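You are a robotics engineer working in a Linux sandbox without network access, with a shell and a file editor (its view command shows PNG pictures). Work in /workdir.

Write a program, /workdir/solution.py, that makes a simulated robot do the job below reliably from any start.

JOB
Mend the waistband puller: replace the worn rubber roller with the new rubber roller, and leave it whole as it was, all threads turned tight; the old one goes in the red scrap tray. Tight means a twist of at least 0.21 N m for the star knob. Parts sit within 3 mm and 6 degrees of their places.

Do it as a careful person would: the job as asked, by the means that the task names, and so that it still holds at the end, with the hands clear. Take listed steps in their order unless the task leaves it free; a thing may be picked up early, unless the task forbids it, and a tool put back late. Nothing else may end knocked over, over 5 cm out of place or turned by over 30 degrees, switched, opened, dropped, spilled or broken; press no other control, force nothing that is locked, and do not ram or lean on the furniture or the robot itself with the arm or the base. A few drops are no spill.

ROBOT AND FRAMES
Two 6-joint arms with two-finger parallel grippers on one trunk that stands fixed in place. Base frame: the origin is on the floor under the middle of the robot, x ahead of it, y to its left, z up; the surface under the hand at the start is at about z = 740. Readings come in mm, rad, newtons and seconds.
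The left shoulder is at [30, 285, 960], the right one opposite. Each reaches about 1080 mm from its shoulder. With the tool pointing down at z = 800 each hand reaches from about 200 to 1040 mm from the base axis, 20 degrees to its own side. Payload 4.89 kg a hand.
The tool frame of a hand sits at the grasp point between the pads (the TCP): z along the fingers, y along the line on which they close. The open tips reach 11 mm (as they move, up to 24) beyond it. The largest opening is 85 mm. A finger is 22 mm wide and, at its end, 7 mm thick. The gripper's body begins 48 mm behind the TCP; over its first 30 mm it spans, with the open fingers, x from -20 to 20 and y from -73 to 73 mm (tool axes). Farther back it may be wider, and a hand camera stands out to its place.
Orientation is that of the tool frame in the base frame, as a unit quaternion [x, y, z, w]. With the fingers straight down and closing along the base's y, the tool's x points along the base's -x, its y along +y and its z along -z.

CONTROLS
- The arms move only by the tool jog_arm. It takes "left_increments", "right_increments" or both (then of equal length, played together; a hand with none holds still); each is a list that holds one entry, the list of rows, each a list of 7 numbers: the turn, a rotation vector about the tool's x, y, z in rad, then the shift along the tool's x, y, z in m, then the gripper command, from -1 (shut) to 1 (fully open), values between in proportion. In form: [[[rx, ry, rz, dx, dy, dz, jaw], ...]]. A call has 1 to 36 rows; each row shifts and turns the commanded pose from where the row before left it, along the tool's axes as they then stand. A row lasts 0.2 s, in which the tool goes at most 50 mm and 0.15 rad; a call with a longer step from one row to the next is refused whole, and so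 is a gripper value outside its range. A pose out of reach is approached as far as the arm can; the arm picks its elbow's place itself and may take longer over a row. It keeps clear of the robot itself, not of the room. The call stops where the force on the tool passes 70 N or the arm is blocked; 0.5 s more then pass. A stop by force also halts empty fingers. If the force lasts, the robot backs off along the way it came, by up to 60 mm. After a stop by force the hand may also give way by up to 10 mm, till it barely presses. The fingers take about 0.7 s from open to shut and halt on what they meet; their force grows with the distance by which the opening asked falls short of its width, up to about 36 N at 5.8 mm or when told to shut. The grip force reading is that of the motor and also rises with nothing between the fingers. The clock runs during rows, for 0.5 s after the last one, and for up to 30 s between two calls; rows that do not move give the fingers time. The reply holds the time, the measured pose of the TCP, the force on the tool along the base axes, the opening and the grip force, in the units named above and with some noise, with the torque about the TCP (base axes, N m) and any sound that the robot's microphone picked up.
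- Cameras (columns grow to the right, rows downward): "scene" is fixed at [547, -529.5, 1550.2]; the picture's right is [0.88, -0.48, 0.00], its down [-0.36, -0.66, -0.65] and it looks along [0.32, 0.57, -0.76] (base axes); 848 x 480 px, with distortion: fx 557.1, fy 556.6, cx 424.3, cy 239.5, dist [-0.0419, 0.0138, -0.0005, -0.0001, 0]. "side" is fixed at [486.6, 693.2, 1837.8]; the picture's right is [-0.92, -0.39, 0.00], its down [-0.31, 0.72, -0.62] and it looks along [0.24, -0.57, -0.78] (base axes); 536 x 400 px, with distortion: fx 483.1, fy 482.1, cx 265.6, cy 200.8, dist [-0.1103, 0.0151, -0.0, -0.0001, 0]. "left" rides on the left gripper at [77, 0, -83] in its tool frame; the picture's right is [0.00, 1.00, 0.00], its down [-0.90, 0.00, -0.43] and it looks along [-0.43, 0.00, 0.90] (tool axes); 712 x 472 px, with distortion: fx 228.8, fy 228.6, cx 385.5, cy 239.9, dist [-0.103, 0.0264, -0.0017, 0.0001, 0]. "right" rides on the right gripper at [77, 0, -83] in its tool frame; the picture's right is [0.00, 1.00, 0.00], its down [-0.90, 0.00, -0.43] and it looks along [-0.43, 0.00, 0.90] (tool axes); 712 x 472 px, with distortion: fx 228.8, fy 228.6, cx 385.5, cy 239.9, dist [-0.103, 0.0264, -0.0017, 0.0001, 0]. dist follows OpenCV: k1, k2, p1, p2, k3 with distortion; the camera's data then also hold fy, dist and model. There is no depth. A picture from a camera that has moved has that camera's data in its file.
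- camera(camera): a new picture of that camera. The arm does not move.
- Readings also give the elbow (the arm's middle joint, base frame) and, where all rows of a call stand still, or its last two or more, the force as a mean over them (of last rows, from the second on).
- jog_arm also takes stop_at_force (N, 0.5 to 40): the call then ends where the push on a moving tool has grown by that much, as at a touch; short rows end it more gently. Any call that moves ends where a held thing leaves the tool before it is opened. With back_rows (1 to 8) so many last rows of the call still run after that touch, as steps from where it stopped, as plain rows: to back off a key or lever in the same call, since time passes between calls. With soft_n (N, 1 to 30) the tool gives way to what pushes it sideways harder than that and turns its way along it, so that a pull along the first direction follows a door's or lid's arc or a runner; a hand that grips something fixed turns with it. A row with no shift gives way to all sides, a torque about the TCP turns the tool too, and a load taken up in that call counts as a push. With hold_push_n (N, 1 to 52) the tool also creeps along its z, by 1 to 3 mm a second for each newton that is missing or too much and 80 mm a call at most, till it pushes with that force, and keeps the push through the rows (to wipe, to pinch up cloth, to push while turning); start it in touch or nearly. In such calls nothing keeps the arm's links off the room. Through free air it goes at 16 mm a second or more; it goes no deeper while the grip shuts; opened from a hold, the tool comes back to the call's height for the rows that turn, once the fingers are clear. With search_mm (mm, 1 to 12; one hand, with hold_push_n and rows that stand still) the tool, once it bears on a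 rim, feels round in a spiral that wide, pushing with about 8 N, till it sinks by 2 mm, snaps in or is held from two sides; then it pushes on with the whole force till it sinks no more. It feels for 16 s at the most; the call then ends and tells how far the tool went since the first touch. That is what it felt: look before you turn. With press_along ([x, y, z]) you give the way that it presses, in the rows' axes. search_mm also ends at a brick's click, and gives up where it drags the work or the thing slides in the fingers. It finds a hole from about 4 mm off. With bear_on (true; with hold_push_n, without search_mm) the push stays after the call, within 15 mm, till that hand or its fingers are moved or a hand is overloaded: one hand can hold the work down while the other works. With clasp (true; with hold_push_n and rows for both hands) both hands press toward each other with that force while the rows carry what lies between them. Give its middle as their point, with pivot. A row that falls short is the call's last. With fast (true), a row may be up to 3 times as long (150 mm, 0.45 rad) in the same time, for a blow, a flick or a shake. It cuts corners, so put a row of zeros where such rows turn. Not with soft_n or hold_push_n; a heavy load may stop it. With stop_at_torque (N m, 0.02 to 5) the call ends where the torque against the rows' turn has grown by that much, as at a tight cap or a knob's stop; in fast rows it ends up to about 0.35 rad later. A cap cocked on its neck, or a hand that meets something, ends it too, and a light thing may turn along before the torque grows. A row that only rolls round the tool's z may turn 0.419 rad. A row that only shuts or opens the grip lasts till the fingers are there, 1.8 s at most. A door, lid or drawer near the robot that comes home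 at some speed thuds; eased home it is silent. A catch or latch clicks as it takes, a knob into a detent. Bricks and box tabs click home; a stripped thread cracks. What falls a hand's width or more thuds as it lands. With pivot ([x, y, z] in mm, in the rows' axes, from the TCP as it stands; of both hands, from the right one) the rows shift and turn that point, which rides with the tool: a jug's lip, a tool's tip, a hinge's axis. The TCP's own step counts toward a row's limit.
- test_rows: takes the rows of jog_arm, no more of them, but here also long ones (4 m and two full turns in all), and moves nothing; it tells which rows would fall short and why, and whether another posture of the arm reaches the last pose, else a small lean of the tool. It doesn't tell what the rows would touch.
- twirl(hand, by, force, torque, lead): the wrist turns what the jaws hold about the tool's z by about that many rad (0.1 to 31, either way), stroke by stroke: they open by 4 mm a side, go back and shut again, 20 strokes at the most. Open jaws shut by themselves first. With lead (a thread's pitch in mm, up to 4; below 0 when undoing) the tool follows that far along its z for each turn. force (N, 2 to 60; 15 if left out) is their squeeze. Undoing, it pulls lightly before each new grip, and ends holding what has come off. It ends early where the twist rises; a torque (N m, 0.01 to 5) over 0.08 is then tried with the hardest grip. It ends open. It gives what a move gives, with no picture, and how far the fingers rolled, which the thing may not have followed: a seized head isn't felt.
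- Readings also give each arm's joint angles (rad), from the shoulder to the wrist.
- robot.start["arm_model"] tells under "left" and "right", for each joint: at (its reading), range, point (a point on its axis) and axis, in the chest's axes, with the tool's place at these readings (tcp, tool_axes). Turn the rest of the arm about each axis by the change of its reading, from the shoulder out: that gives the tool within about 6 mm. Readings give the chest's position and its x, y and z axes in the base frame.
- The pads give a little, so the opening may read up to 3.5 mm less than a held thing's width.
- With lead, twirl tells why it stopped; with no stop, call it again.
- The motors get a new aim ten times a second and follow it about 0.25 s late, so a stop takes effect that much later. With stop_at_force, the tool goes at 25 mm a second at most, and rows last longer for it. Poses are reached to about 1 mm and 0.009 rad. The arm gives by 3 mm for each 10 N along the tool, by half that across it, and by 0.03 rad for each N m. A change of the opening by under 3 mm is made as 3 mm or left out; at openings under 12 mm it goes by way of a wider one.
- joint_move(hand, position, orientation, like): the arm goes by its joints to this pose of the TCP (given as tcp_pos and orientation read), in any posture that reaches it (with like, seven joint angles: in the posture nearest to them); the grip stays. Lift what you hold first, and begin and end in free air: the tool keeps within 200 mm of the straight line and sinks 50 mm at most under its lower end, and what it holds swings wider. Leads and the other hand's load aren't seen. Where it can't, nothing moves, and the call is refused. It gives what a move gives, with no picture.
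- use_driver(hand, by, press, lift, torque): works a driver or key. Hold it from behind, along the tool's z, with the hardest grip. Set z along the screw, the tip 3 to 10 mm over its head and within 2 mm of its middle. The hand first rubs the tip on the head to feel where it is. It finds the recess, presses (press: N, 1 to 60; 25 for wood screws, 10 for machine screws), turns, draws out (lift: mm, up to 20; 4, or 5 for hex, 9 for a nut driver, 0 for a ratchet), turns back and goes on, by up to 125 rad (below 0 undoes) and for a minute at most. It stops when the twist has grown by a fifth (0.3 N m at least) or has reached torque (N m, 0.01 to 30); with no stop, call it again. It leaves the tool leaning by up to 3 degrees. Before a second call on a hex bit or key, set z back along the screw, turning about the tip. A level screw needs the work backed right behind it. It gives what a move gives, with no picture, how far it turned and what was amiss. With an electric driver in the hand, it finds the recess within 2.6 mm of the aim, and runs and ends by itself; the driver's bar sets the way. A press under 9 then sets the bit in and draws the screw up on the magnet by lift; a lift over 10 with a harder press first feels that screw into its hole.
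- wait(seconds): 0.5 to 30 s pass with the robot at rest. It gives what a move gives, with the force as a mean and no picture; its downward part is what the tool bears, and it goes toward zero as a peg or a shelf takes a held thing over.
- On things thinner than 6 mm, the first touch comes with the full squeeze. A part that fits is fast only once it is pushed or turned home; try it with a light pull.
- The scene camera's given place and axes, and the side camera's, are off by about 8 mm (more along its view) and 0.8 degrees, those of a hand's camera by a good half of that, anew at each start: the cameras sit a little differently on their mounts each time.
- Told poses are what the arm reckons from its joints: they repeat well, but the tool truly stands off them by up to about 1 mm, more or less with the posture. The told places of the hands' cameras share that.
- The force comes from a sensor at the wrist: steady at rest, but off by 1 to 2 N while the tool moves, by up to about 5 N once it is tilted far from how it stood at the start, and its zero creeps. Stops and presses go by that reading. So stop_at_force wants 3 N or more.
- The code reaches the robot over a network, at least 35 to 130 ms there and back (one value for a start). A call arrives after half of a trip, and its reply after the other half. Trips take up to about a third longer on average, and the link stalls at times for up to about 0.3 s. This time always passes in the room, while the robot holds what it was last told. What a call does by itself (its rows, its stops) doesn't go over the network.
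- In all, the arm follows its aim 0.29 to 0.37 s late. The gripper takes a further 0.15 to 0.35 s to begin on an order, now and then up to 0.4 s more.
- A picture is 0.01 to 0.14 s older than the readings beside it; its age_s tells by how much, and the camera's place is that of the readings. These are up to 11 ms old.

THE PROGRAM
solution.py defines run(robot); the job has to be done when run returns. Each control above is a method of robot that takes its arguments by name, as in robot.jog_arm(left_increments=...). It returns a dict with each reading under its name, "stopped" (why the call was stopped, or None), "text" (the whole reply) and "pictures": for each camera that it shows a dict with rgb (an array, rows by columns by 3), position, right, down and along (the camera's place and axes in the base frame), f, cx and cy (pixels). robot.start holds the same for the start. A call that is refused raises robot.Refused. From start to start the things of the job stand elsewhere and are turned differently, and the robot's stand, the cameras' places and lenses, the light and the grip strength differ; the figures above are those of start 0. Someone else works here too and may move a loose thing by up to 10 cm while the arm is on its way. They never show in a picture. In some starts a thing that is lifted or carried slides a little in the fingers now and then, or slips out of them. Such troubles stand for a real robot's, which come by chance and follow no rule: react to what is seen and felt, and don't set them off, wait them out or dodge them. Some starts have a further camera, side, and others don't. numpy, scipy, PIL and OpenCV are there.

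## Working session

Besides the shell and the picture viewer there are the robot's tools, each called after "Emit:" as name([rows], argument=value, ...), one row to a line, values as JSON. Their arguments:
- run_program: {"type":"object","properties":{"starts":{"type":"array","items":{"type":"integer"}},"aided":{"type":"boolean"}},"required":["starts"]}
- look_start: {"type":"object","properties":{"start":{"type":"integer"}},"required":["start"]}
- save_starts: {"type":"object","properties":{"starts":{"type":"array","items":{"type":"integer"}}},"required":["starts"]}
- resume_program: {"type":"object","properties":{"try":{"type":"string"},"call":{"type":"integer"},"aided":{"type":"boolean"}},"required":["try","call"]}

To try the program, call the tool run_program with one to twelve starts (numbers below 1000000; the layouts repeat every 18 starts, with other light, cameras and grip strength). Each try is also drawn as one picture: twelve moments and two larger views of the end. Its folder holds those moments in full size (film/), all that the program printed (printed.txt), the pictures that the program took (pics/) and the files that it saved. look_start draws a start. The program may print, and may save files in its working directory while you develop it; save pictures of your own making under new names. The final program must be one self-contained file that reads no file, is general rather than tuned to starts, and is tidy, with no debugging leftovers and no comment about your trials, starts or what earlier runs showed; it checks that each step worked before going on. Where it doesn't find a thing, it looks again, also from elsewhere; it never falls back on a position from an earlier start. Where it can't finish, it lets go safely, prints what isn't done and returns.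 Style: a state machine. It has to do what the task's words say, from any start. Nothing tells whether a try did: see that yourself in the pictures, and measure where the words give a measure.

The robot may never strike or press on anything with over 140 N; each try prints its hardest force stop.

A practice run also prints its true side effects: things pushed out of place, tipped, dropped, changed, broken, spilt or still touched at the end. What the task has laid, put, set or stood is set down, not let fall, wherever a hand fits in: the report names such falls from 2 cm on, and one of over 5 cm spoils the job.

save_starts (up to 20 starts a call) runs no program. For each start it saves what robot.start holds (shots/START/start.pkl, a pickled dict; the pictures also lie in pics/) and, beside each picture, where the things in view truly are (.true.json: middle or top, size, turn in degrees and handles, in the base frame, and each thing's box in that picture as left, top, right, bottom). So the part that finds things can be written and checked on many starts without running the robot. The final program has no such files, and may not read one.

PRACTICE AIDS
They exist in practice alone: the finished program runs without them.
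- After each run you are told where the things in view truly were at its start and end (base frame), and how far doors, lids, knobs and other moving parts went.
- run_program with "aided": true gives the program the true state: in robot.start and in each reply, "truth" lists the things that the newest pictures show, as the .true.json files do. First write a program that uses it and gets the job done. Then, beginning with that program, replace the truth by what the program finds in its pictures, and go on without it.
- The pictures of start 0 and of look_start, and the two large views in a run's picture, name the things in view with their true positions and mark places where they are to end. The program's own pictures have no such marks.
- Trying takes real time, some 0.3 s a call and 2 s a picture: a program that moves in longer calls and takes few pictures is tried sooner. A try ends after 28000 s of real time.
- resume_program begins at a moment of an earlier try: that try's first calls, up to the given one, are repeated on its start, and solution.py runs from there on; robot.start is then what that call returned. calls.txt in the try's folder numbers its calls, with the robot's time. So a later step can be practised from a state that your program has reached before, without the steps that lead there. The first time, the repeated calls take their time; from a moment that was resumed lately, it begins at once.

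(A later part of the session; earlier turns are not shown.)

```bash
cd /workdir && cat src/50_bench.py
```

```text
# ---------------------------------------------------------------------------- what is on the table

@dataclass(eq=False)
class Thing:
    name: str
    kind: Kind
    where: str = "lost"    # "seat", "table", "tray", "hand", "astray" (fallen onto or against something) or "lost"
    place: Place = None    # where it was last known to be
    seat: Place = None     # its place in the puller
    pin_top: float = 0.0   # the height of the top of the pin that it goes onto
    gauge: Arm = None      # the arm that has felt out its seat
    fitted: bool = False   # it has been put back in its seat

    @property
    def body(self):
        return self.place.points(self.kind.corners)

    @property
    def course(self):
        """The heading of its length or of its lean, along which the pads have to lie; None if any will do."""
        axis = self.place.axes[:, 0 if self.kind is PLATE else 2]
        return heading(axis) if abs(axis[2]) < 0.99 else None

    @property
    def is_awry(self):
        return self.where == "astray" or self.place.lean > 0.14

    def note(self, where, place):
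        """Notes where it is. Of turns that look the same, it takes the one nearest to the last."""
        if self.kind is not KNOB and place.axes[2, 2] < 0:
            place = place.flipped()
        self.where, self.place = where, place.spun_like(self.place or place, self.kind.period)
        self.fitted = self.fitted and where == "seat" and place.pos[2] < self.seat.pos[2] + 3


class Bench:
    """What is known about the things on the table."""

    def __init__(self):
        self.table = TABLE_GUESS
        self.puller = self.card = None
        self.tray = Thing("scrap tray", TRAY)
        self.worn, self.new = Thing("worn roller", WORN), Thing("new roller", NEW)
        self.gear, self.plate = Thing("nylon gear", GEAR), Thing("bearing plate", PLATE)
        self.knobs = [Thing("first star knob", KNOB), Thing("second star knob", KNOB)]
        self.things = [self.tray, self.worn, self.new, self.gear, self.plate, *self.knobs]
        self.overviews = []  # views of the whole table, from the first look round
        self.blocked = []    # places where setting down met with something
        self.missed = []     # poses of the hand in which taking hold came to nothing

    def set_puller(self, puller):
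        """Takes the puller to stand there, with its old parts in it."""
        self.puller = puller
        seats = {self.worn: (SHAFT_AT, BASE_TOP, SHAFT_TOP), self.new: (SHAFT_AT, BASE_TOP, SHAFT_TOP),
                 self.gear: (SHAFT_AT, ROLLER_TOP, SHAFT_TOP), self.plate: (0, POST_TOP, STUD_TOP),
                 self.knobs[0]: (-STUD_AT, PLATE_TOP, STUD_TOP), self.knobs[1]: (STUD_AT, PLATE_TOP, STUD_TOP)}
        for part, (along, foot, pin_top) in seats.items():
            part.seat = puller.then(Place.level((along, 0, foot + part.kind.height / 2), 0))
            part.pin_top = puller.pos[2] + pin_top
            if part is not self.new:
                part.where, part.place = "seat", part.seat

    def orient_puller(self, views):
        """The rubber roller is at the end with the pale gear; the steel roller's gear is black."""
        def paleness(along):
            gear = self.puller.points(prism(ring(22) + (along, 0), ROLLER_TOP + 2, POST_TOP - 2))
            return np.vstack([view.rgb[view.mask([gear]) & view.free([self.plate.body])] for view in views]).mean()

        if paleness(SHAFT_AT) < paleness(-SHAFT_AT):
            self.set_puller(Place.level(self.puller.pos, self.puller.yaw + np.pi))

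    def refit_card(self, views):
        def moved(unknowns):
            return Place.level((*unknowns[:2], self.table + CARD.height / 2), unknowns[2])

        def scene(unknowns):
            return [(view, view.camera, CARD, moved(unknowns), free) for view, free in zip(views, frees)]

        frees = [view.free(body for _, body in self.bodies()) for view in views]
        self.card = moved(fit(scene, (*self.card.pos[:2], self.card.yaw), (20, 20, 0.1), (16, 12, 8, 5, 3)))

    def others(self, *but):
        return [thing for thing in self.things if thing.where != "lost" and thing not in but]

    def unfitted(self):
        """The parts that have yet to go in, from the bottom up."""
        return [part for part in (self.new, self.gear, self.plate, *self.knobs) if not part.fitted]

    def bodies(self, *but):
        """The puller's frame and all known things but those, as convex bodies with their colours."""
        return ([(colour, self.puller.points(body)) for colour, body in FRAME]
                + [(thing.kind.colour, thing.body) for thing in self.others(*but)])

    def free_pixels(self, view, thing, level, in_tray=False):
        """The pixels of a view in which nothing can be taken for the thing, or hide it if it is at that height."""
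        hidden = []
        for colour, body in self.bodies(thing, self.tray if in_tray else None):
            if colour == thing.kind.colour:
                hidden.append(body)
            elif body[:, 2].max() > level:
                hidden.append(np.c_[body[:, :2], np.maximum(body[:, 2], level)])
        if self.card:
            face = self.card.points(CARD.corners)
            hidden.append(face if thing.kind.colour == CARD.colour else face[face[:, 2] > self.table + CARD_MARGIN])
        return view.free(hidden)

    def in_tray(self, point):
        if self.tray.where == "lost":
            return False
        x, y, _ = np.abs((point - self.tray.place.pos) @ self.tray.place.axes)
        return x < TRAY.length / 2 - 12 and y < TRAY.width / 2 - 12

    def is_on_card(self, point):
        """Whether what is seen at this point can only be one of the card's pictures."""
        return bool(self.card) and clearance(point[None], self.card_columns()) < -4

    def support(self, where):
        return self.table + (TRAY_FLOOR if where == "tray" else 0.0)

    def resting(self, kind, place, where):
        """How a thing that is let go at this place comes to rest on the table or in the tray."""
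        axis = place.axes[:, 2]
        lies = kind.can_lie and abs(axis[2]) < 0.7
        z = self.support(where) + (kind.width if lies else kind.height) / 2
        return Place(np.r_[place.pos[:2], z], onto(axis, axis * ((1, 1, 0) if lies else UP)) @ place.axes)

    def confirm(self, thing, view, where, place):
        """Checks that a thing is near that place, and notes where exactly."""
        free = self.free_pixels(view, thing, place.pos[2], where == "tray")
        match, found = best(refine(view, thing.kind, start, free) for start in phases(thing.kind, place))
        least, leeway = (0.45, 6) if where == "seat" else (0.62, 40)
        if match < least or apart(found.pos, place.pos) > leeway:
            return False
        thing.note(where, found)
        return True

    def spot(self, thing, views):
        """Searches each view by itself for a thing that stands on the table, and notes where it is."""
        level = self.table + thing.kind.height / 2
        found = [find(view, thing.kind, self.table, self.free_pixels(view, thing, level)) for view in views]
        match, place = best(finding for finding in found if finding[1] and not self.is_on_card(finding[1].pos))
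        if match > 0.7:
            thing.note("table", place)
        return match > 0.7

    def fit_to(self, views, part, start, spread):
        frees = [self.free_pixels(view, part, start.pos[2], self.in_tray(start.pos)) for view in views]
        return fit_place(views, frees, part.kind, start, spread)

    def locate(self, part, views):
        """Works out from several views together how a part lies, however it may have fallen.

        Returns how well that matches, and where the part is with its place.
        """
        kind, falls, options = part.kind, [], []
        frees = [self.free_pixels(view, part, self.table + KNOB_TOP, in_tray=True) for view in views]
        for point in [point for point in sightings(views, frees, kind, self.table) if not self.is_on_card(point)][:3]:
            frees = [self.free_pixels(view, part, point[2], self.in_tray(point)) for view in views]
            starts = [Place(point, axes) for axes in attitudes(kind)]
            starts.sort(key=lambda start: -sum(view.match(kind, start, free) for view, free in zip(views, frees)))
            falls += [self.fit_to(views, part, start, ANYHOW) for start in starts[:5]]
        for match, place in sorted(falls, key=lambda fall: -fall[0])[:3]:
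            options.append((match - 0.03, ("astray", place)))
            where = "tray" if self.in_tray(place.pos) else "table"
            rest = self.resting(kind, place, where)
            for start in (rest, rest.flipped()) if kind is KNOB else (rest,):
                match, place = self.fit_to(views, part, start, AT_REST)
                options.append((match, (where, place)))
        for start in phases(kind, part.seat):
            match, place = self.fit_to(views, part, start, ON_PIN)
            if apart(place.pos, start.pos) < 3 and place.pos[2] > start.pos[2] - 3:
                options.append((match + 0.03, ("seat", place)))
        return best(options)

    def recheck(self, views, fallen):
        """Counts those loose things as lost that a falling part may have knocked and that the views do not bear out."""
        for thing in self.others(fallen):
            if thing.where in ("table", "astray") and apart(thing.place.pos, fallen.place.pos) < 200:
                match, place = self.fit_to(views, thing, thing.place, AT_REST)
                thing.note(thing.where if match > 0.7 else "lost", place if match > 0.7 else thing.place)

    def notice(self, view, but):
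        """Counts loose things as lost that are not where this view should show them. Tells whether there were any."""
        gone = []
        for thing in self.others(but):
            if thing.where == "table":
                free = self.free_pixels(view, thing, thing.place.pos[2])
                in_sight = view.shows(thing.kind, thing.place, free)[0] > 0.8
                if in_sight and view.match(thing.kind, thing.place, free, unseen=1.0) < 0.35:
                    gone.append(thing)
        for thing in gone:
            thing.where = "lost"
        return bool(gone)

    def card_columns(self):
        fronts = [(CARD_RUN * step - 3, self.table + CARD.height * (step + 0.05)) for step in np.arange(0, 1, 0.05)]
        return [column(self.card, CARD_DEPTH - front, CARD.width + 8, top, shift=((CARD_DEPTH + front) / 2, 0))
                for front, top in fronts if self.card]

    def obstacles(self, but=None):
        """Everything but that thing, as columns."""
        puller, table = self.puller, self.table
        columns = [column(puller, 190, 70, table + BASE_TOP), column(puller, 228, 24, table + 8),
                   column(puller, 46, 46, table + POST_TOP, 23, (-SHAFT_AT, 0)), *self.card_columns()]
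        for sign in (-1, 1):
            columns += [column(puller, 16, 16, table + STUD_TOP, 8, (sign * STUD_AT, 0)),
                        column(puller, 16, 16, table + SHAFT_TOP, 8, (sign * SHAFT_AT, 0))]
        for thing in (thing for thing in self.others(but) if thing.where != "hand"):
            kind, place, top = thing.kind, thing.place, thing.body[:, 2].max()
            if thing is self.tray:
                for sign in (-1, 1):
                    columns += [column(place, kind.length, 8, top, 0, (0, sign * (kind.width / 2 - 4))),
                                column(place, 8, kind.width, top, 0, (sign * (kind.length / 2 - 4), 0))]
            elif thing.course is None:
                columns.append(column(place, kind.width, kind.width, top, kind.width / 2))
            else:
                level = Place.level(place.pos, thing.course)
                columns.append(column(level, *np.ptp(thing.body @ level.axes, axis=0)[:2], top, 4))
        return columns

    def is_bare(self, points):
        """Whether the first look round showed nothing but table at these points."""
        return any(sample(view.colours["wood"], view.project(points)[:, None]).mean() > 0.9 for view in self.overviews)


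# ---------------------------------------------------------------------------------------- planning

TILTS = (0, 0.14, -0.14, 0.26, -0.26, 0.38, -0.38, 0.52, -0.52, 0.66, -0.66, 0.78, -0.78, -0.9, -1.0)
UNDER_KNUCKLE = np.vstack([prism(ring(radius, 16), -65, -40) for radius in (50, 130)])


@dataclass(frozen=True)
class Grip:
    arm: Arm
    yaw: float
    tilt: float
    opening: float
    depth: float = 1.0  # the share of the way from the thing's middle to its foot that the fingertips go down

    def pose(self, thing):
        """The pose in which the pads cover the thing's middle, with their lowest corners clear of its foot."""
        room = self.depth * (thing.place.pos[2] - thing.body[:, 2].min() - thing.kind.tips_over)
        sine = abs(np.sin(self.tilt))
        from_edge = min(11.0, 0.5 * room / max(sine, 1e-6))
        from_tip = (room - from_edge * sine) / np.cos(self.tilt)
        middle = (np.copysign(11 - from_edge, self.tilt), 0, tip_reach(thing.kind.width) - from_tip)
        pose = Pose(thing.place.pos, self.yaw, self.tilt)
        return pose.shifted(-pose.place.axes @ middle)


def right_way_up(kind, hold):
    """Where a held part's two faces are alike, the one nearer the wrist counts as its top."""
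    return hold if kind is KNOB or hold.axes[2, 2] < 0 else hold.flipped()


class Planner:
    """Chooses the arm, the grip and the place for moving one part."""

    def __init__(self, bench, arms, part):
        self.bench, self.arms, self.part, self.kind = bench, arms, part, part.kind
        self.columns = bench.obstacles(part)
        self.round_yaws = bench.puller.yaw + np.arange(24) * np.pi / 12

    def effort(self, arm, pose, *openings):
        """How awkward it is to come down into that pose; infinite if there is no room or no reach."""
        spare = min(arm.spare(pose), arm.spare(pose.at_height(self.bench.table + TRAVEL_HEIGHT)))
        if spare < 4 or abs(pose.tilt) > 1.05:
            return np.inf
        posture = arm.posture(pose)
        points = np.vstack([pose.place.points(hand_points(opening)) for opening in openings]
                           + [posture.knuckle + UNDER_KNUCKLE])
        room = clearance(points, self.columns)
        if room < 3 or points[:, 2].min() < self.bench.table + 0.5:
            return np.inf
        return (6 * abs(pose.tilt) + 1.5 * max(1 - room / 12, 0) + 0.6 * max(1 - spare / 25, 0)
                + 0.2 * abs(posture.roll))

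    def grip_yaws(self, part):
        """The headings at which the pads meet the part's sides about squarely."""
        if part.course is None:
            return self.round_yaws
        yaws = part.course + np.arange(24) * np.pi / 12
        askew = np.abs(np.c_[-np.sin(yaws), np.cos(yaws)] @ part.place.axes[:2])
        return yaws[(askew[:, 0] < 0.1) & (askew[:, 2] < 0.6) if self.kind is PLATE else askew[:, 2] < 0.2]

    def grips(self, active):
        """The ways to take hold of the part, easiest first."""
        part, kind, seated = self.part, self.kind, self.part.where == "seat"
        steep = not seated and (part.is_awry or kind.height > 15)
        tilts = TILTS if steep else TILTS[:1] if seated and kind is KNOB else TILTS[:7]
        depths = (1.0, 0.4) if part.is_awry else (1.0,)
        options = []
        for arm, yaw, tilt, margin, depth in product(self.arms, self.grip_yaws(part), tilts, (18, 9), depths):
            grip = Grip(arm, yaw, tilt, kind.width + margin, depth)
            pose = grip.pose(part)
            misses = sum(apart(pose.pos, miss.pos) < 15 and abs(wrap(yaw - miss.yaw, np.pi)) < 0.5
                         for miss in self.bench.missed)
            drawback = 0.8 * (margin < 18) + 3 * (1 - depth) + 0.3 * (arm is not active) + 2 * misses
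            options.append((self.effort(arm, pose, grip.opening, kind.width) + drawback, grip))
        return sorted((option for option in options if option[0] < np.inf), key=lambda option: option[0])

    @cached_property
    def parking(self):
        """Places on the bare table, clear of the rest and in reach of both arms, best first."""
        bench, kind, rim = self.bench, self.kind, self.kind.corners * (1, 1, 0)
        yaws = (bench.puller.yaw, bench.puller.yaw + np.pi / 2) if kind is PLATE else (0.0,)
        places = []
        for x, y, yaw in product(range(560, 860, 20), range(-220, 221, 20), yaws):
            place = Place.level((x, y, bench.table), yaw)
            if (min(arm.spare(Pose(place.pos + UP * TRAVEL_HEIGHT)) for arm in self.arms) < 25
                    or bench.in_tray(place.pos) or any(apart(place.pos, point) < 60 for point in bench.blocked)):
                continue
            room = clearance(place.points(rim), self.columns)
            if room > 25 and bench.is_bare(place.points(1.2 * rim)):
                twist = abs(wrap(yaw - self.part.place.yaw, np.pi)) if kind is PLATE else 0.0
                way = apart(place.pos, self.part.place.pos)
                places.append((way / 100 + 0.08 * max(55 - room, 0) + 0.5 * twist, place))
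        return sorted(places, key=lambda option: option[0])[:6]

    def targets(self, goal):
        """The places for the part's foot that would do for that goal, each with its drawback."""
        if goal == "seat":
            thread = THREAD_TURNS * THREAD_PITCH if self.kind is KNOB else 0.0
            return [(0.0, self.part.seat.shifted(UP * (thread - self.kind.height / 2)))]
        if goal == "tray":
            floor = self.bench.tray.place.shifted(UP * (TRAY_FLOOR - TRAY.height / 2))
            return [(np.hypot(x, y) / 25, Place(floor.points((x, y, 0)), floor.axes))
                    for x in (-24, 0, 24) for y in (-10, 0, 10)]
        return self.parking

    def is_keyed(self, goal):
        """Whether it matters how the part is turned at that goal."""
        return self.kind is PLATE or (self.kind is GEAR and goal == "seat")

    def put(self, arm, hold, opening, goal):
        """The easiest way to bring the held part to its goal: the effort, and the hand's pose there.

        The part is to stand level. Where the wrist cannot bring that about, it may be laid on its side.
        """
        level = np.arctan2(-hold.axes[0, 2], -hold.axes[2, 2])
        if goal == "seat":
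            other_arm = self.part.gauge not in (arm, None)
            tilts = [(1.5 * other_arm + 20 * max(abs(level) - 0.15, 0), level)] if abs(level) < 0.4 else []
        else:
            tilts = [(0.0, level)] + [(20.0 if goal == "table" else 3.0, wrap(level + side * np.pi / 2))
                                      for side in (-1, 1) if self.kind.can_lie]
        options = [(np.inf, None)]
        for (penalty, tilt), (drawback, foot) in product(tilts, self.targets(goal)):
            hand = Pose(np.zeros(3), 0.0, tilt).place
            part = hand.then(hold)
            lowest = part.points(self.kind.corners)[:, 2].min()
            if goal != "seat":
                lowest -= np.clip(lowest + 1 - hand.points(hand_points(self.kind.width))[:, 2].min(), 0, 4)
            if self.is_keyed(goal):
                yaws = foot.yaw - part.yaw + np.arange(0, 6.2, self.kind.period)
            else:
                yaws = self.round_yaws[::2]
            for yaw in yaws:
                pose = Pose(foot.pos - about_z(yaw) @ (*part.pos[:2], lowest), yaw, tilt)
                turned = 6.0 * (goal == "seat" and self.is_keyed(goal) and yaw != yaws[0])
                options.append((self.effort(arm, pose, opening, self.kind.width) + penalty + drawback + turned, pose))
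        return min(options, key=lambda option: option[0])

    def grip_for(self, goal, active):
        """The grip that makes the whole move easiest, if there is one."""
        chosen, least, known = None, np.inf, {}
        for effort, grip in self.grips(active):
            if effort >= least:
                break
            like = grip if self.is_keyed(goal) or self.part.course is not None else replace(grip, yaw=0.0)
            if like not in known:
                hold = right_way_up(self.kind, grip.pose(self.part).place.local(self.part.place))
                known[like] = self.put(grip.arm, hold, grip.opening, goal)[0]
            if effort + known[like] < least:
                chosen, least = grip, effort + known[like]
        return chosen

    def rake_ways(self):
        """The ways along which the part could be drawn, those first that leave it easiest to grip."""
        part, body = self.part, self.part.body
        rest = self.bench.resting(self.kind, part.place, "table")
        room, options = min(clearance(body, self.columns) - 1, 2), []
        for yaw, length in product(self.round_yaws, (30, 60, 100)):
            way = length * about_z(yaw)[:, 0]
            knocks = np.mean([clearance(body + share * way, self.columns) < room for share in np.linspace(0.1, 1, 8)])
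            moved = replace(part, where="table", place=rest.shifted(way))
            grips = [Grip(arm, grip_yaw, 0.0, self.kind.width + 18)
                     for arm, grip_yaw in product(self.arms, self.grip_yaws(moved))]
            ease = min((self.effort(grip.arm, grip.pose(moved), grip.opening) for grip in grips), default=np.inf)
            toppling = 0.0 if self.kind.can_lie else abs(way @ part.place.axes[:, 2]) / length
            options.append((min(ease, 6) + 8 * knocks + (length + way[0] / 2) / 100 - 4 * toppling, way))
        return [way for _, way in sorted(options, key=lambda option: option[0])]

    def raking(self):
        """How to draw the part into the open with the shut fingertips: the arm, its pose on the part, and the way."""
        body = self.part.body
        top = body[body[:, 2] > body[:, 2].max() - 2].mean(axis=0)
        touches = []
        for arm, yaw, tilt in product(self.arms, self.round_yaws, TILTS[:11]):
            pose = Pose(top + UP * 11 * abs(np.sin(tilt)), yaw, tilt)
            pose = pose.shifted(-tip_reach(0) * pose.place.axes[:, 2])
            touches.append((self.effort(arm, pose, 0), arm, pose))
        touches = sorted((touch for touch in touches if touch[0] < np.inf), key=lambda touch: touch[0])
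        for way, (_, arm, pose) in product(self.rake_ways(), touches[:40]):
            if all(self.effort(arm, pose.shifted(share * way), 0) < np.inf for share in (0.25, 0.5, 0.75, 1)):
                return arm, pose, way
        return None
```

```bash
cd /workdir && cat src/60_job.py
```

```text
# ------------------------------------------------------------------------------- the state machine

class Job:
    """Each state is a method that does one step and returns the next state."""
    MOST_STEPS, MOST_TROUBLES = 500, 20

    def __init__(self, robot):
        self.robot, self.bench = robot, Bench()
        self.arms = [Arm(robot, "left"), Arm(robot, "right")]
        self.far_views = []                       # from the survey
        self.part = self.goal = self.grip = None  # the move in hand
        self.hold = None                          # the part's place in the tool frame
        self.put_pose = None                      # the hand's pose when the part is at its goal
        self.righting = False                     # the move is to stand a fallen part up
        self.doubted = None                       # where a part was not made out from above
        self.troubles = self.misses = 0
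        self.inspected = False

    def work(self):
        state, steps = self.survey, 0
        while state:
            steps += 1
            if steps > self.MOST_STEPS or self.troubles > self.MOST_TROUBLES:
                state = self.give_up
            try:
                state = state()
            except (Trouble, self.robot.Refused) as trouble:
                print(f"{state.__name__}: {trouble}")
                self.troubles += 1
                state = None if state == self.give_up else self.recover

    # ---- getting about

    @property
    def travel_height(self):
        return self.bench.table + TRAVEL_HEIGHT

    def is_clear(self, arm, poses, margin):
        """Whether the hand, and what it holds, can go straight from each pose to the next."""
        points = hand_points(round(arm.opening))
        if self.hold and arm is self.arm:
            points = np.vstack([points, self.hold.points(self.part.kind.corners)])
        columns = self.bench.obstacles()
        poses = [arm.unwound(pose) for pose in poses]
        for start, end in zip(poses, poses[1:]):
            count = int(np.linalg.norm(end.pos - start.pos) / 15 + abs(end.yaw - start.yaw) / 0.15) + 2
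            for pose in (start.toward(end, share) for share in np.linspace(0, 1, count)):
                if arm.posture(pose).spare < 0 or clearance(pose.place.points(points), columns) < margin:
                    return False
        return True

    def travel(self, arm, pose):
        """Brings a hand to a pose over the table, with the other arm out of the way."""
        for other in self.arms:
            if other is not arm and apart(other.aim.pos, other.home.pos) > 5:
                self.travel_alone(other, other.home)
        self.travel_alone(arm, pose)

    def travel_alone(self, arm, pose):
        """Goes straight, or else draws back first so as to get round the card."""
        start, loaded = arm.pose, self.hold and arm is self.arm
        routes = [[pose]] + [[start.shifted((-back, 0, 0)), pose.shifted((-back, 0, 0)), pose]
                             for back in (50, 100, 180)]
        if loaded:
            routes.insert(0, self.sidestep(start, pose) + self.sidestep(pose, start) + [pose])
        clear = (route for margin in (20, 8, 2) for route in routes
                 if not self.bench.puller or self.is_clear(arm, [start] + route, margin))
        for step in next(clear, routes[-1]):
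            arm.go(step, LOADED_SPEED if loaded else EMPTY_SPEED)

    def sidestep(self, pose, other):
        """For a pose over the puller, the one beside it: a part is not carried along over the pins."""
        puller = self.bench.puller
        here, there = ((end.pos - puller.pos) @ puller.axes for end in (pose, other))
        if abs(here[0]) > 115 or abs(here[1]) > 40 or apart(here, there) < 100:
            return []
        side = np.sign(there[1] if abs(there[1]) > 60 else -puller.axes[0, 1])
        return [pose.shifted(puller.axes[:, 1] * (85 * side - here[1]))]

    def lookouts(self):
        """Arms and poses from which the hands' cameras take in the whole table."""
        return [(arm, Pose(np.array([x, y * arm.sign, self.bench.table + z]), yaw * arm.sign, tilt))
                for x, y, z, yaw, tilt in ((560, 170, 290, 0, 0.5), (600, 60, 330, 0, 0.3), (620, 330, 280, -0.5, 0.3),
                                           (680, 330, 280, 0.7, 0.2), (560, 170, 280, 0, 0))
                for arm in self.arms]

    def poses_round(self, arm, point):
        """Poses from which a hand's camera sees that point from four sides; other ones after each trouble."""
        swing, change = heading(point - arm.shoulder), 0.35 * ((self.troubles + 1) % 3 - 1)
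        for side, height in ((0, 175), (-1.45, 190), (1.45, 190), (2.7 * arm.sign, 210)):
            yaw = swing + side + (change if abs(side) < 2 else 0.0)
            for back in range(50, 260, 10):
                pose = Pose(point - about_z(swing)[:, 0] * back + about_z(yaw)[:, 0] * 40, yaw)
                pose = pose.at_height(self.bench.table + height)
                if arm.spare(pose) > 15 and self.is_clear(arm, [pose, pose], 30):
                    yield pose
                    break

    def tours(self, place):
        """For each arm, the nearer one first, the stops from which to look at that place."""
        arms = sorted(self.arms, key=lambda arm: apart(arm.shoulder, place.pos))
        tours = [[(arm, pose) for pose in self.poses_round(arm, place.pos)] for arm in arms]
        return [tour for tour in tours if len(tour) > 1]

    def look_from(self, arm, pose):
        self.travel(arm, pose)
        self.arm = arm
        arm.set_opening(85)
        return arm.look()

    # ---- finding things

    def survey(self):
        """Finds the puller and the card from afar."""
        bench, views = self.bench, []
        for arm, pose in self.lookouts():
            arm.go(pose)
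            views.append(arm.look())
            if len(views) % 2:
                continue
            match, plate = best(find(view, PLATE, bench.table + POST_TOP, view.free()) for view in views)
            if match > 0.5:
                bench.set_puller(Place.level((*plate.pos[:2], bench.table), plate.yaw))
                hidden = [body for _, body in bench.bodies()]
                match, card = best(find_card(view, bench.table, view.free(hidden)) for view in views)
                bench.card = card if match > 0.4 else None
            if bench.card:
                break
            for other in self.arms:
                other.go(other.home)
        if not bench.puller:
            print("survey: the puller is nowhere to be seen")
            return self.give_up
        self.far_views = views
        return self.gauge

    def gauge(self):
        """Looks at the puller from all sides with each hand, to place it and to learn how the cameras sit."""
        bench, views = self.bench, list(self.far_views)
        for arm in sorted(self.arms, key=lambda arm: -apart(arm.shoulder, bench.puller.pos)):
            views += [self.look_from(arm, pose) for pose in self.poses_round(arm, bench.puller.pos)]
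        self.calibrate(views)
        self.feel_table()
        self.calibrate(views)
        bench.orient_puller(views)
        if bench.card:
            bench.refit_card(views)
        bench.overviews = self.far_views
        for thing in (bench.tray, bench.new):
            bench.spot(thing, views)
        return self.choose

    def calibrate(self, views):
        bench = self.bench
        for arm in sorted(self.arms, key=lambda arm: arm is self.arm):
            guess = Place.level((*bench.puller.pos[:2], bench.table), bench.puller.yaw)
            puller = calibrate([view for view in views if view.arm is arm], guess)
            if not puller:
                raise Trouble(f"the views of the {arm.side} hand do not agree on the puller")
            bench.set_puller(puller)

    def feel_table(self):
        """Learns the table's height by a light touch on the bearing plate."""
        bench, arm = self.bench, self.arm
        poses = [Pose(bench.puller.points((along, 0, TRAVEL_HEIGHT)), bench.puller.yaw + side)
                 for along in (-44, 44) for side in (-np.pi / 2, np.pi / 2)]
        pose = max(poses, key=lambda pose: min(arm.spare(pose), 20) - abs(arm.posture(pose).roll))
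        self.travel(arm, pose)
        arm.set_opening(0)
        touched = arm.feel(bench.table + PLATE_TOP + tip_reach(0) - 15, force=4, speed=12)
        table = arm.height - tip_reach(0) - PLATE_TOP
        arm.go(pose)
        if not touched or abs(table - bench.table) > 15:
            raise Trouble("the bearing plate is not where it was seen")
        bench.table = table

    def search(self):
        """Looks for what is lost: round where it was last, over the whole table, and round the puller."""
        bench = self.bench
        thing = next(thing for thing in bench.things if thing.where == "lost")
        last, match, found = thing.place or bench.puller, 0.0, None
        near = self.tours(last)
        wide = [[stop for stop in self.lookouts() if stop[0] is arm] for arm in self.arms]
        for count, tour in enumerate(near + wide + self.tours(bench.puller)):
            views = [self.look_from(arm, pose) for arm, pose in tour]
            if thing is bench.tray:
                if bench.spot(thing, views):
                    return self.choose
                continue
            match, found = best([(match, found), bench.locate(thing, views)])
            if match > (0.5 if count else 0.82):
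                thing.note(*found)
                if apart(thing.place.pos, last.pos) > 120:  # too far off to be sure: look again round the new place
                    thing.where = "lost"
                else:
                    bench.recheck(views, thing)
                return self.choose
        print(f"search: the {thing.name} is nowhere to be seen")
        return self.give_up

    # ---- deciding

    def choose(self):
        """Picks the next move from how things stand."""
        bench = self.bench
        if any(thing.where == "lost" for thing in bench.things):
            return self.search
        fallen = [part for part in bench.unfitted() if part.is_awry or part.where == "tray"]
        if fallen:
            self.part, self.goal = fallen[0], "table"
        elif bench.worn.where == "seat":
            from_the_top = (*bench.knobs, bench.plate, bench.gear, bench.worn)
            self.part = next(part for part in from_the_top if part.where == "seat")
            self.goal = "tray" if self.part is bench.worn else "table"
        elif bench.worn.where != "tray":
            self.part, self.goal = bench.worn, "tray"
        else:
            self.part, self.goal = next(iter(bench.unfitted()), None), "seat"
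        self.misses = 0
        return self.plan if self.part else self.finish if self.inspected else self.inspect

    def plan(self):
        """Picks a grip. If none serves for the whole move, the part goes to a better place on the table first."""
        planner = Planner(self.bench, self.arms, self.part)
        self.grip = planner.grip_for(self.goal, self.arm)
        if not self.grip and self.goal != "table":
            self.goal = "table"
            self.grip = planner.grip_for(self.goal, self.arm)
        self.righting = self.part.is_awry
        return self.approach if self.grip else self.rake

    # ---- moving a part

    def rake(self):
        """Draws a loose part that the fingers cannot get round into the open."""
        part = self.part
        raking = part.where != "seat" and Planner(self.bench, self.arms, part).raking()
        if not raking:
            print(f"rake: there is no way to move the {part.name}")
            return self.give_up
        self.arm, pose, way = raking
        self.travel(self.arm, pose.at_height(self.travel_height))
        self.arm.set_opening(0)
        part.where = "lost"
        self.troubles += 1
        if self.arm.feel(pose.pos[2] - 6, force=4):
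            self.arm.drag(way, push=6)
        self.arm.feel(self.travel_height, force=15)
        return self.choose

    def approach(self):
        """Brings the hand over the part and looks whether it is still there, unless a search has just shown so."""
        bench, part = self.bench, self.part
        expected, course, doubted, self.doubted = part.place, part.course, self.doubted, None
        view = self.look_from(self.grip.arm, self.grip.pose(part).at_height(self.travel_height))
        if part.where == "astray" or (doubted and apart(doubted.pos, expected.pos) < 4):
            return self.take
        if not bench.confirm(part, view, part.where, expected):
            part.where, self.doubted = "lost", expected
            return self.choose
        twist = 0.0 if course is None else wrap(part.course - course, np.pi)
        if bench.notice(view, part) or apart(part.place.pos, expected.pos) > 4 or abs(twist) > 0.08:
            return self.choose
        self.grip = replace(self.grip, yaw=self.grip.yaw + twist)
        return self.take

    def take(self):
        """Comes down round the part and shuts the fingers."""
        arm, part = self.arm, self.part
        pose, seated = self.grip.pose(part), part.where == "seat"
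        part.where = "lost"
        self.bench.missed.append(pose)
        arm.set_opening(self.grip.opening)
        arm.go(pose.at_height(self.travel_height - 5))
        if arm.feel(pose.pos[2]):
            if arm.height > pose.pos[2] + 3:
                raise Trouble(f"something is in the way of the fingers at the {part.name}")
            arm.feel(arm.height + 1)
        arm.set_opening(0)
        if not self.holds():
            raise Trouble(f"the fingers missed the {part.name}")
        part.where = "hand"
        self.bench.missed.clear()
        self.settle_hold()
        if seated and not part.gauge:
            for same in (part, self.bench.new) if part is self.bench.worn else (part,):
                same.seat, same.gauge = Place.level((*part.place.pos[:2], part.seat.pos[2]), part.place.yaw), arm
        if seated and part.kind is KNOB:
            return self.screw if self.goal == "seat" and self.is_down() else self.unscrew
        return self.lift

    def holds(self):
        return self.arm.read("grip_force") > 10 and abs(self.arm.opening - self.part.kind.width) < 6

    def is_down(self):
        return self.part.place.pos[2] < self.part.seat.pos[2] + 3.5

    def settle_hold(self):
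        """Looks how a part sits that was just gripped; the pads have drawn it into their middle and square to them."""
        part, hold = self.part, self.arm.place.local(self.part.place)
        line, square = (hold.axes[:, 1], (0, 1, 0)) if part.kind is PLATE else (hold.axes[:, 2], (1, 0, 1))
        self.hold = right_way_up(part.kind, Place(hold.pos * (1, 0, 1), onto(line, line * square) @ hold.axes))
        view = self.arm.look()
        sharp, hold = fit_hold(view, part.kind, self.hold, ASKEW if self.righting else SETTLED)
        if sharp > 0.5:
            self.hold = hold
        part.place = view.tool.then(self.hold)

    def track_hold(self, view):
        """Looks whether the part has slid between the pads. Tells whether it could be made out."""
        kind = self.part.kind
        _, sharp = view.shows(kind, view.tool.then(self.hold), view.free(margin=3))
        for spread in (SUNK, ASKEW):
            if sharp < 0.8:
                sharper, hold = fit_hold(view, kind, self.hold, spread, sinks=range(-6, 25, 2))
                if sharper > max(sharp + 0.2, 0.55):
                    sharp, self.hold = sharper, hold
        self.part.place = view.tool.then(self.hold)
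        return sharp > 0.35

    def unscrew(self):
        """Runs the knob off its stud; lifting it then shows whether it is free."""
        arm, rolled = self.arm, 0.0
        for _ in range(8):
            more, why = arm.twirl(by=-31, force=30, lead=-THREAD_PITCH)
            rolled += more
            if "come off" in why or rolled > 2 * np.pi * (THREAD_TURNS + 3):
                break
        arm.set_opening(0)
        return self.lift

    def lift(self):
        """Draws the part straight up, off its pin or off the table."""
        if not self.holds():
            raise Trouble(f"the {self.part.name} is not between the fingers")
        if self.arm.feel(self.travel_height, force=15 if self.part.kind is KNOB else 40):
            raise Trouble(f"the {self.part.name} does not come free")
        return self.carry

    def carry(self):
        """Brings the part over its goal, and works out the hand's pose there from how it then sits in the fingers."""
        bench, arm, part, looked = self.bench, self.arm, self.part, False
        for _ in range(6):
            if not self.holds():
                raise Trouble(f"the {part.name} has slipped out")
            _, self.put_pose = Planner(bench, self.arms, part).put(arm, self.hold, self.grip.opening, self.goal)
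            if not self.put_pose:
                self.goal = "table"
            elif looked and arm.pose.is_over(self.put_pose):
                return self.insert if self.goal == "seat" else self.set_down
            else:
                self.travel(arm, self.put_pose.at_height(self.travel_height))
                looked = self.holds()
                if looked:
                    self.look_ahead()
        raise Trouble(f"there is no place to put the {part.name}")

    def look_ahead(self):
        """Checks the hold and the goal. If either is in doubt, the part goes on the table for now."""
        bench, tray, view = self.bench, self.bench.tray, self.arm.look()
        if not self.track_hold(view) and self.goal == "seat":
            self.goal = "table"
        if self.goal == "tray" and not (bench.confirm(tray, view, "table", tray.place) or bench.spot(tray, [view])):
            tray.where, self.goal = "lost", "table"
        bench.notice(view, tray if self.goal == "tray" else None)

    def set_down(self):
        """Lowers the part until the table or the tray takes its weight."""
        arm, pose = self.arm, self.put_pose
        arm.go(pose.at_height(self.travel_height - 5))
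        touched = arm.feel(pose.pos[2] - 10, force=4)
        if not self.holds():
            raise Trouble(f"the {self.part.name} has slipped out")
        if arm.height > pose.pos[2] + 4:
            self.track_hold(arm.look())
            foot = self.part.place.points(self.part.kind.corners)[:, 2].min()
            if foot > self.bench.table + TRAY_FLOOR + 4:
                self.bench.blocked.append(self.part.place.pos)
                raise Trouble(f"something is in the way under the {self.part.name}")
        if not touched:
            raise Trouble(f"there is nothing under the {self.part.name}")
        return self.release

    def insert(self):
        """Lowers the part onto its pin. Where it lands on the pin's top, it feels round for the way in."""
        arm, part = self.arm, self.part
        goal = self.put_pose.place.then(self.hold)
        arm.go(self.put_pose.shifted(UP * (part.pin_top + 10 - goal.pos[2] + part.kind.height / 2)), speed=50)
        for push in (10, 14, 25, None):
            arm.feel(self.put_pose.pos[2] - 3, force=6)
            if not self.holds():
                raise Trouble(f"the {part.name} has slipped out")
            self.track_hold(arm.look())
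            if apart(part.place.pos, goal.pos) < 5 and abs(part.place.pos[2] - goal.pos[2]) < 2.2:
                return self.screw if part.kind is KNOB else self.release
            if push:
                arm.find_hole(push, 4)
        raise Trouble(f"the {part.name} did not go home on its pin")

    def screw(self):
        """Runs the knob down until it is tight."""
        for _ in range(6):
            _, why = self.arm.twirl(by=31, force=30, lead=THREAD_PITCH, torque=TIGHTEN_TO)
            if "rose to the torque" in why:
                return self.test_tight
        raise Trouble(f"the {self.part.name} does not draw tight")

    def test_tight(self):
        """Tries the knob once more: it has to bear the twist without turning, and to be down on the plate."""
        rolled, why = self.arm.twirl(by=31, force=30, lead=THREAD_PITCH, torque=TIGHTEN_TO)
        if rolled > 0.5 or "rose to the torque" not in why:
            return self.screw
        self.track_hold(self.arm.look())
        if not self.is_down():
            print(f"test_tight: the {self.part.name} has jammed on its way down")
            self.troubles += 1
            return self.unscrew
        return self.release

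    def release(self):
        arm, part = self.arm, self.part
        part.where, part.place, self.hold = "lost", arm.place.then(self.hold), None
        part.fitted = self.goal == "seat"
        arm.set_opening(self.grip.opening)
        arm.take_aim()
        if arm.feel(self.travel_height, force=10):
            raise Trouble("the hand is caught on something")
        return self.verify

    def verify(self):
        """Looks whether the part stands where it was put. One that had fallen is left to a search from all sides."""
        bench, part = self.bench, self.part
        self.arm.set_opening(85)
        if not self.righting:
            expected = part.seat if self.goal == "seat" else bench.resting(part.kind, part.place, self.goal)
            bench.confirm(part, self.arm.look(), self.goal, expected)
        return self.choose

    # ---- when something is amiss, and at the end

    def recover(self):
        """Frees the hand. A part that it still holds is tried once more, then put on the table, and at last let go."""
        for arm in self.arms:
            arm.take_aim()
        if not self.bench.overviews:
            return self.gauge if self.far_views else self.survey
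        if self.hold:
            self.misses += 1
            if self.misses < 4 and self.holds() and not self.arm.feel(self.travel_height, force=15):
                self.goal = self.goal if self.misses < 2 else "table"
                return self.carry
        self.let_go()
        return self.choose

    def let_go(self):
        """Sets what the hand holds down on whatever is under it, and lifts the hand clear."""
        arm, part = self.arm, self.part
        if self.hold:
            if self.holds():
                arm.feel(self.bench.table, force=4)
            part.where, part.place, self.hold = "lost", arm.place.then(self.hold), None
        if self.grip and arm.opening < self.grip.opening:
            arm.set_opening(self.grip.opening)
        if arm.height < self.travel_height - 1:
            arm.feel(self.travel_height, force=15)

    def inspect(self):
        """A last look at the scrap tray, which has been out of sight for a while."""
        bench = self.bench
        view = self.look_from(*(self.tours(bench.tray.place) + [self.lookouts()])[0][0])
        for thing in (bench.tray, bench.worn):
            if not bench.confirm(thing, view, thing.where, thing.place):
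                thing.where = "lost"
        self.inspected = True
        return self.choose

    def finish(self):
        for arm in self.arms:
            self.travel_alone(arm, arm.home)
        print("Done: the new roller is in, both knobs are tight, and the worn roller is in the scrap tray.")

    def give_up(self):
        """Says what is left, lets go safely and draws the arms back."""
        left = [f"fit the {part.name}" for part in self.bench.unfitted()]
        if self.bench.worn.where != "tray":
            left.insert(0, "put the worn roller in the scrap tray")
        print("Not done:", ", ".join(left) or "the last check")
        self.let_go()
        for arm in self.arms:
            self.travel_alone(arm, arm.home)


def run(robot):
    Job(robot).work()
```

```bash
cd /workdir && cat dev/hook.py dev/t19.py dev/brief.sh; time python3 dev/t19.py 017_start15 141,142,143,144
```

```text
# ---- practice only
import pickle, traceback, time, functools, os
_LOG = dict(log=[]); _LINES = []; _CTX = dict(state="", job=None, truth=None)
def say(*a): _LINES.append(" ".join(str(x) for x in a))
np.set_printoptions(precision=1, suppress=True, linewidth=200)
_NAMES = {"worn roller": "worn rubber roller", "new roller": "new rubber roller", "nylon gear": "nylon gear", "bearing plate": "bearing plate", "first star knob": "star knob", "second star knob": "star knob", "scrap tray": "red scrap tray"}
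def _plain(p): return None if p is None else (p.pos, p.axes)
class _Proxy:
    def __init__(s, r): s.r = r; s.start = r.start; s.Refused = r.Refused; s.n = 0; s.t = 0
    def __getattr__(s, name):
        def call(**kw):
            s.n += 1
            if s.t > _CTX.get("cap", 3500) or len(_LOG["log"]) > _CTX.get("pics", 200): raise RuntimeError("practice cap")
            r = getattr(s.r, name)(**kw); job = _CTX["job"]
            if name == "camera":
                c = kw["camera"]; p = r["pictures"][c]; arm = [a for a in job.arms if a.side == c][0]; _CTX["truth"] = r.get("truth")
                b = job.bench
                _LOG["log"].append(dict(cam=c, tag=_CTX["state"], call=s.n, truth=r.get("truth") or [], opening=arm.opening, mount=arm.mount.copy(), white=arm.white,
                    part=job.part.name if job.part else None, hold=_plain(job.hold), goal=job.goal, table=b.table, puller=_plain(b.puller), card=_plain(b.card),
                    things={t.name: (t.where, _plain(t.place), _plain(t.seat)) for t in b.things},
                    pic={k: v for k, v in p.items() if k != "rgb"}, png=cv2.imencode(".png", p["rgb"][..., ::-1])[1]))
                say("     #%d picture %d" % (s.n, len(_LOG["log"]) - 1))
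            else:
                s.t = r["t"]
                h = kw.get("hand") or ("left" if "left_increments" in kw else "right")
                opts = {k: v for k, v in kw.items() if not k.endswith("increments") and k not in ("hand", "press_along")}
                extra = [x for x in r["text"].split("\n") if not x.startswith(("left_", "right_", "t:", "chest")) and "joints allow" not in x]
                if opts or extra:
                    say("     #%d" % s.n, name, h[0], opts, r[h + "_tcp_pos"], "F", r[h + "_force"], "Tz", r[h + "_ft_torque"][2], "open", r[h + "_opening"], " | ".join(extra).replace("the force on the tool changed by as much as was asked; the commanded pose now lies on the row's line, as far along as the tool got", "touch")[:330])
            return r
        return call
def _wrap(name):
    f = getattr(Job, name)
    @functools.wraps(f)
    def g(self):
        _CTX["state"] = name; t0 = time.process_time()
        say("%s t=%.0f #%d %s -> %s" % (name.upper(), self.robot.t, self.robot.n, self.part.name if self.part else "", self.goal))
        try: return f(self)
        except Trouble as e: say("  TROUBLE", e); raise
        finally:
            p = self.part
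            if name == "plan" and self.grip: say("     grip %s yaw %.0f tilt %.2f open %.0f goal %s cpu %.1f" % (self.grip.arm.side, np.degrees(wrap(self.grip.yaw)), self.grip.tilt, self.grip.opening, self.goal, time.process_time() - t0))
            if name == "gauge": say("     table %.1f" % self.bench.table, "puller", self.bench.puller.pos, "%.2f" % np.degrees(self.bench.puller.yaw), "card", self.bench.card and (self.bench.card.pos, round(np.degrees(self.bench.card.yaw))), [(t.name, t.where, t.place and t.place.pos) for t in (self.bench.new, self.bench.tray)])
            if name in ("approach", "take", "carry", "insert", "verify") and p and p.place:
                T = [t for t in _CTX["truth"] or [] if t["name"] == _NAMES[p.name] and "centre" in t]
                T = min(T, key=lambda t: apart(t["centre"], p.place.pos)) if T else None
                say("     est", p.where, p.place.pos, "yaw %.1f lean %.1f" % (np.degrees(p.place.yaw), np.degrees(p.place.lean)), "hold", self.hold and self.hold.pos, "true", T and (T["centre"], T["yaw"], T["tilt"]))
    setattr(Job, name, g)
for _n in _STATES: _wrap(_n)
def _spy(name):
    f = globals()[name]
    def g(*a, **k):
        r = f(*a, **k); _CTX.setdefault("m", []).append(r[0]); return r
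    globals()[name] = g
_confirm = Bench.confirm
def _c(self, thing, view, where, place):
    _CTX["m"] = []; r = _confirm(self, thing, view, where, place)
    say("     confirm", thing.name, where, r, "match %.2f" % max(_CTX["m"])); return r
Bench.confirm = _c; _spy("refine")
_spot = Bench.spot
def _s(self, thing, views):
    _CTX["m"] = []; r = _spot(self, thing, views)
    say("     spot", thing.name, r, thing.where, r and (thing.place.pos, "lean %.0f" % np.degrees(thing.place.lean)), "match %.2f" % max(_CTX["m"] + [0])); return r
Bench.spot = _s
_locate = Bench.locate
def _lo(self, thing, views):
    t0 = time.process_time(); r = _locate(self, thing, views); x = r[1] and replace(thing, where=r[1][0], place=r[1][1])
    T = [t for t in _CTX["truth"] or [] if t["name"] == _NAMES[thing.name] and "centre" in t]
    if T and x: T = [min(T, key=lambda t: apart(t["centre"], x.place.pos))]
    say("     locate", thing.name, "%.2f" % r[0], x and "%s %s lean %.0f/%s" % (x.where, x.place.pos.round(), np.degrees(x.place.lean), x.course and round(np.degrees(x.course))), "true", [(t["centre"], t["tilt"]) for t in T], "cpu %.0f" % (time.process_time() - t0)); return r
Bench.locate = _lo
def run(robot):
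    r = _Proxy(robot); job = _CTX["job"] = Job(r)
    _LOG["start"] = {k: v for k, v in robot.start.items() if k != "pictures"}
    _LOG["start"]["pictures"] = {c: {k: v for k, v in p.items() if k != "rgb"} for c, p in robot.start["pictures"].items()}
    try: job.work()
    except Exception: traceback.print_exc(); say(traceback.format_exc())
    finally:
        open("trace.txt", "w").write("\n".join(_LINES) + "\n")
        L = _LOG["log"]
        for k in range(0, len(L), 50): pickle.dump(dict(start=_LOG["start"], log=L[k:k + 50]), open("log%d.pkl" % (k // 50), "wb"))

def _hold_spy(name):
    f = getattr(Job, name)
    def g(self, *a):
        old = self.hold; t0 = time.process_time(); r = f(self, *a); view = _CTX["view"]
        T = [t for t in _CTX["truth"] or [] if t["name"] == _NAMES[self.part.name] and "centre" in t]
        T = min(T, key=lambda t: apart(t["centre"], view.tool.pos)) if T else None
        say("     hold", "kept" if self.hold is old else "NEW", self.hold.pos, "lean %.1f" % np.degrees(view.tool.then(self.hold).lean), "sharp %.2f" % view.shows(self.part.kind, view.tool.then(self.hold), view.free(margin=3))[1],
            "true", T and (view.tool.local(Place(np.array(T["centre"]), np.eye(3))).pos, T["tilt"]), "cpu %.1f" % (time.process_time() - t0))
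        return r
    setattr(Job, name, g)
_hold_spy("settle_hold"); _hold_spy("track_hold")
_look = Arm.look
def _l(self):
    _CTX["view"] = v = _look(self); return v
Arm.look = _l
# offline: plan for the situation at a logged picture (after locating)
from lib import *
from t14 import bench_of
def arms_of(D):
    r=types.SimpleNamespace(start=D['start']); return [Arm(r,'left'),Arm(r,'right')]
def setup(run,ks):
    D=load(run); l=D['log'][ks[-1]]; b=bench_of(l); b.overviews=[rview(D,0),rview(D,1)]
    part=[t for t in b.things if t.where=='lost'][0]; m,f=b.locate(part,[rview(D,k) for k in ks]); part.note(*f)
    return D,b,part,arms_of(D)
if __name__=='__main__':
    D,b,part,arms=setup(sys.argv[1],[int(k) for k in sys.argv[2].split(',')])
    print([(t.name,t.where,t.place.pos.round()) for t in b.things])
    p=Planner(b,arms,part); t0=time.time(); g=p.grip_for('table',arms[0]); print(g and (g.arm.side,np.degrees(g.yaw),g.tilt,g.opening,g.depth),len(p.grips(arms[0])),time.time()-t0)
    t0=time.time(); r=p.raking(); print(r and (r[0].side,r[1],r[2]),time.time()-t0)
#!/bin/bash
# the story of the drops in a run
for r in "$@"; do echo "=== $r"; grep -E "DROP|TROUBLE|locate|^RAKE|^GIVE|^FINISH|Error|     grip|confirm.*False" runs/$r/trace.txt | awk '/DROP|TROUBLE|False/{on=1} on{print} /grip.*goal (seat|tray)/{on=0}' | sed -e 's/array//g; s/  */ /g; s/\.0\b//g; s/star knob/knob/; s/cpu [0-9.]*//' | cut -c1-190; done
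[('scrap tray', 'table', array([858., 281., 755.])), ('worn roller', 'tray', array([860., 281., 763.])), ('new roller', 'seat', array([820.,  26., 782.])), ('nylon gear', 'seat', array([820.,  25., 806.])), ('bearing plate', 'table', array([750.,  55., 745.])), ('first star knob', 'table', array([695., 139., 750.])), ('second star knob', 'table', array([721., -86., 750.]))]
None 0 0.1171114444732666
('left', Pose(pos=array([750.28,  54.66, 774.53]), yaw=np.float64(-0.2646703914530204), tilt=0), array([-52.05, -29.85,   0.  ])) 0.6152541637420654
real	0m9.344s
user	0m11.824s
sys	0m0.299s
```

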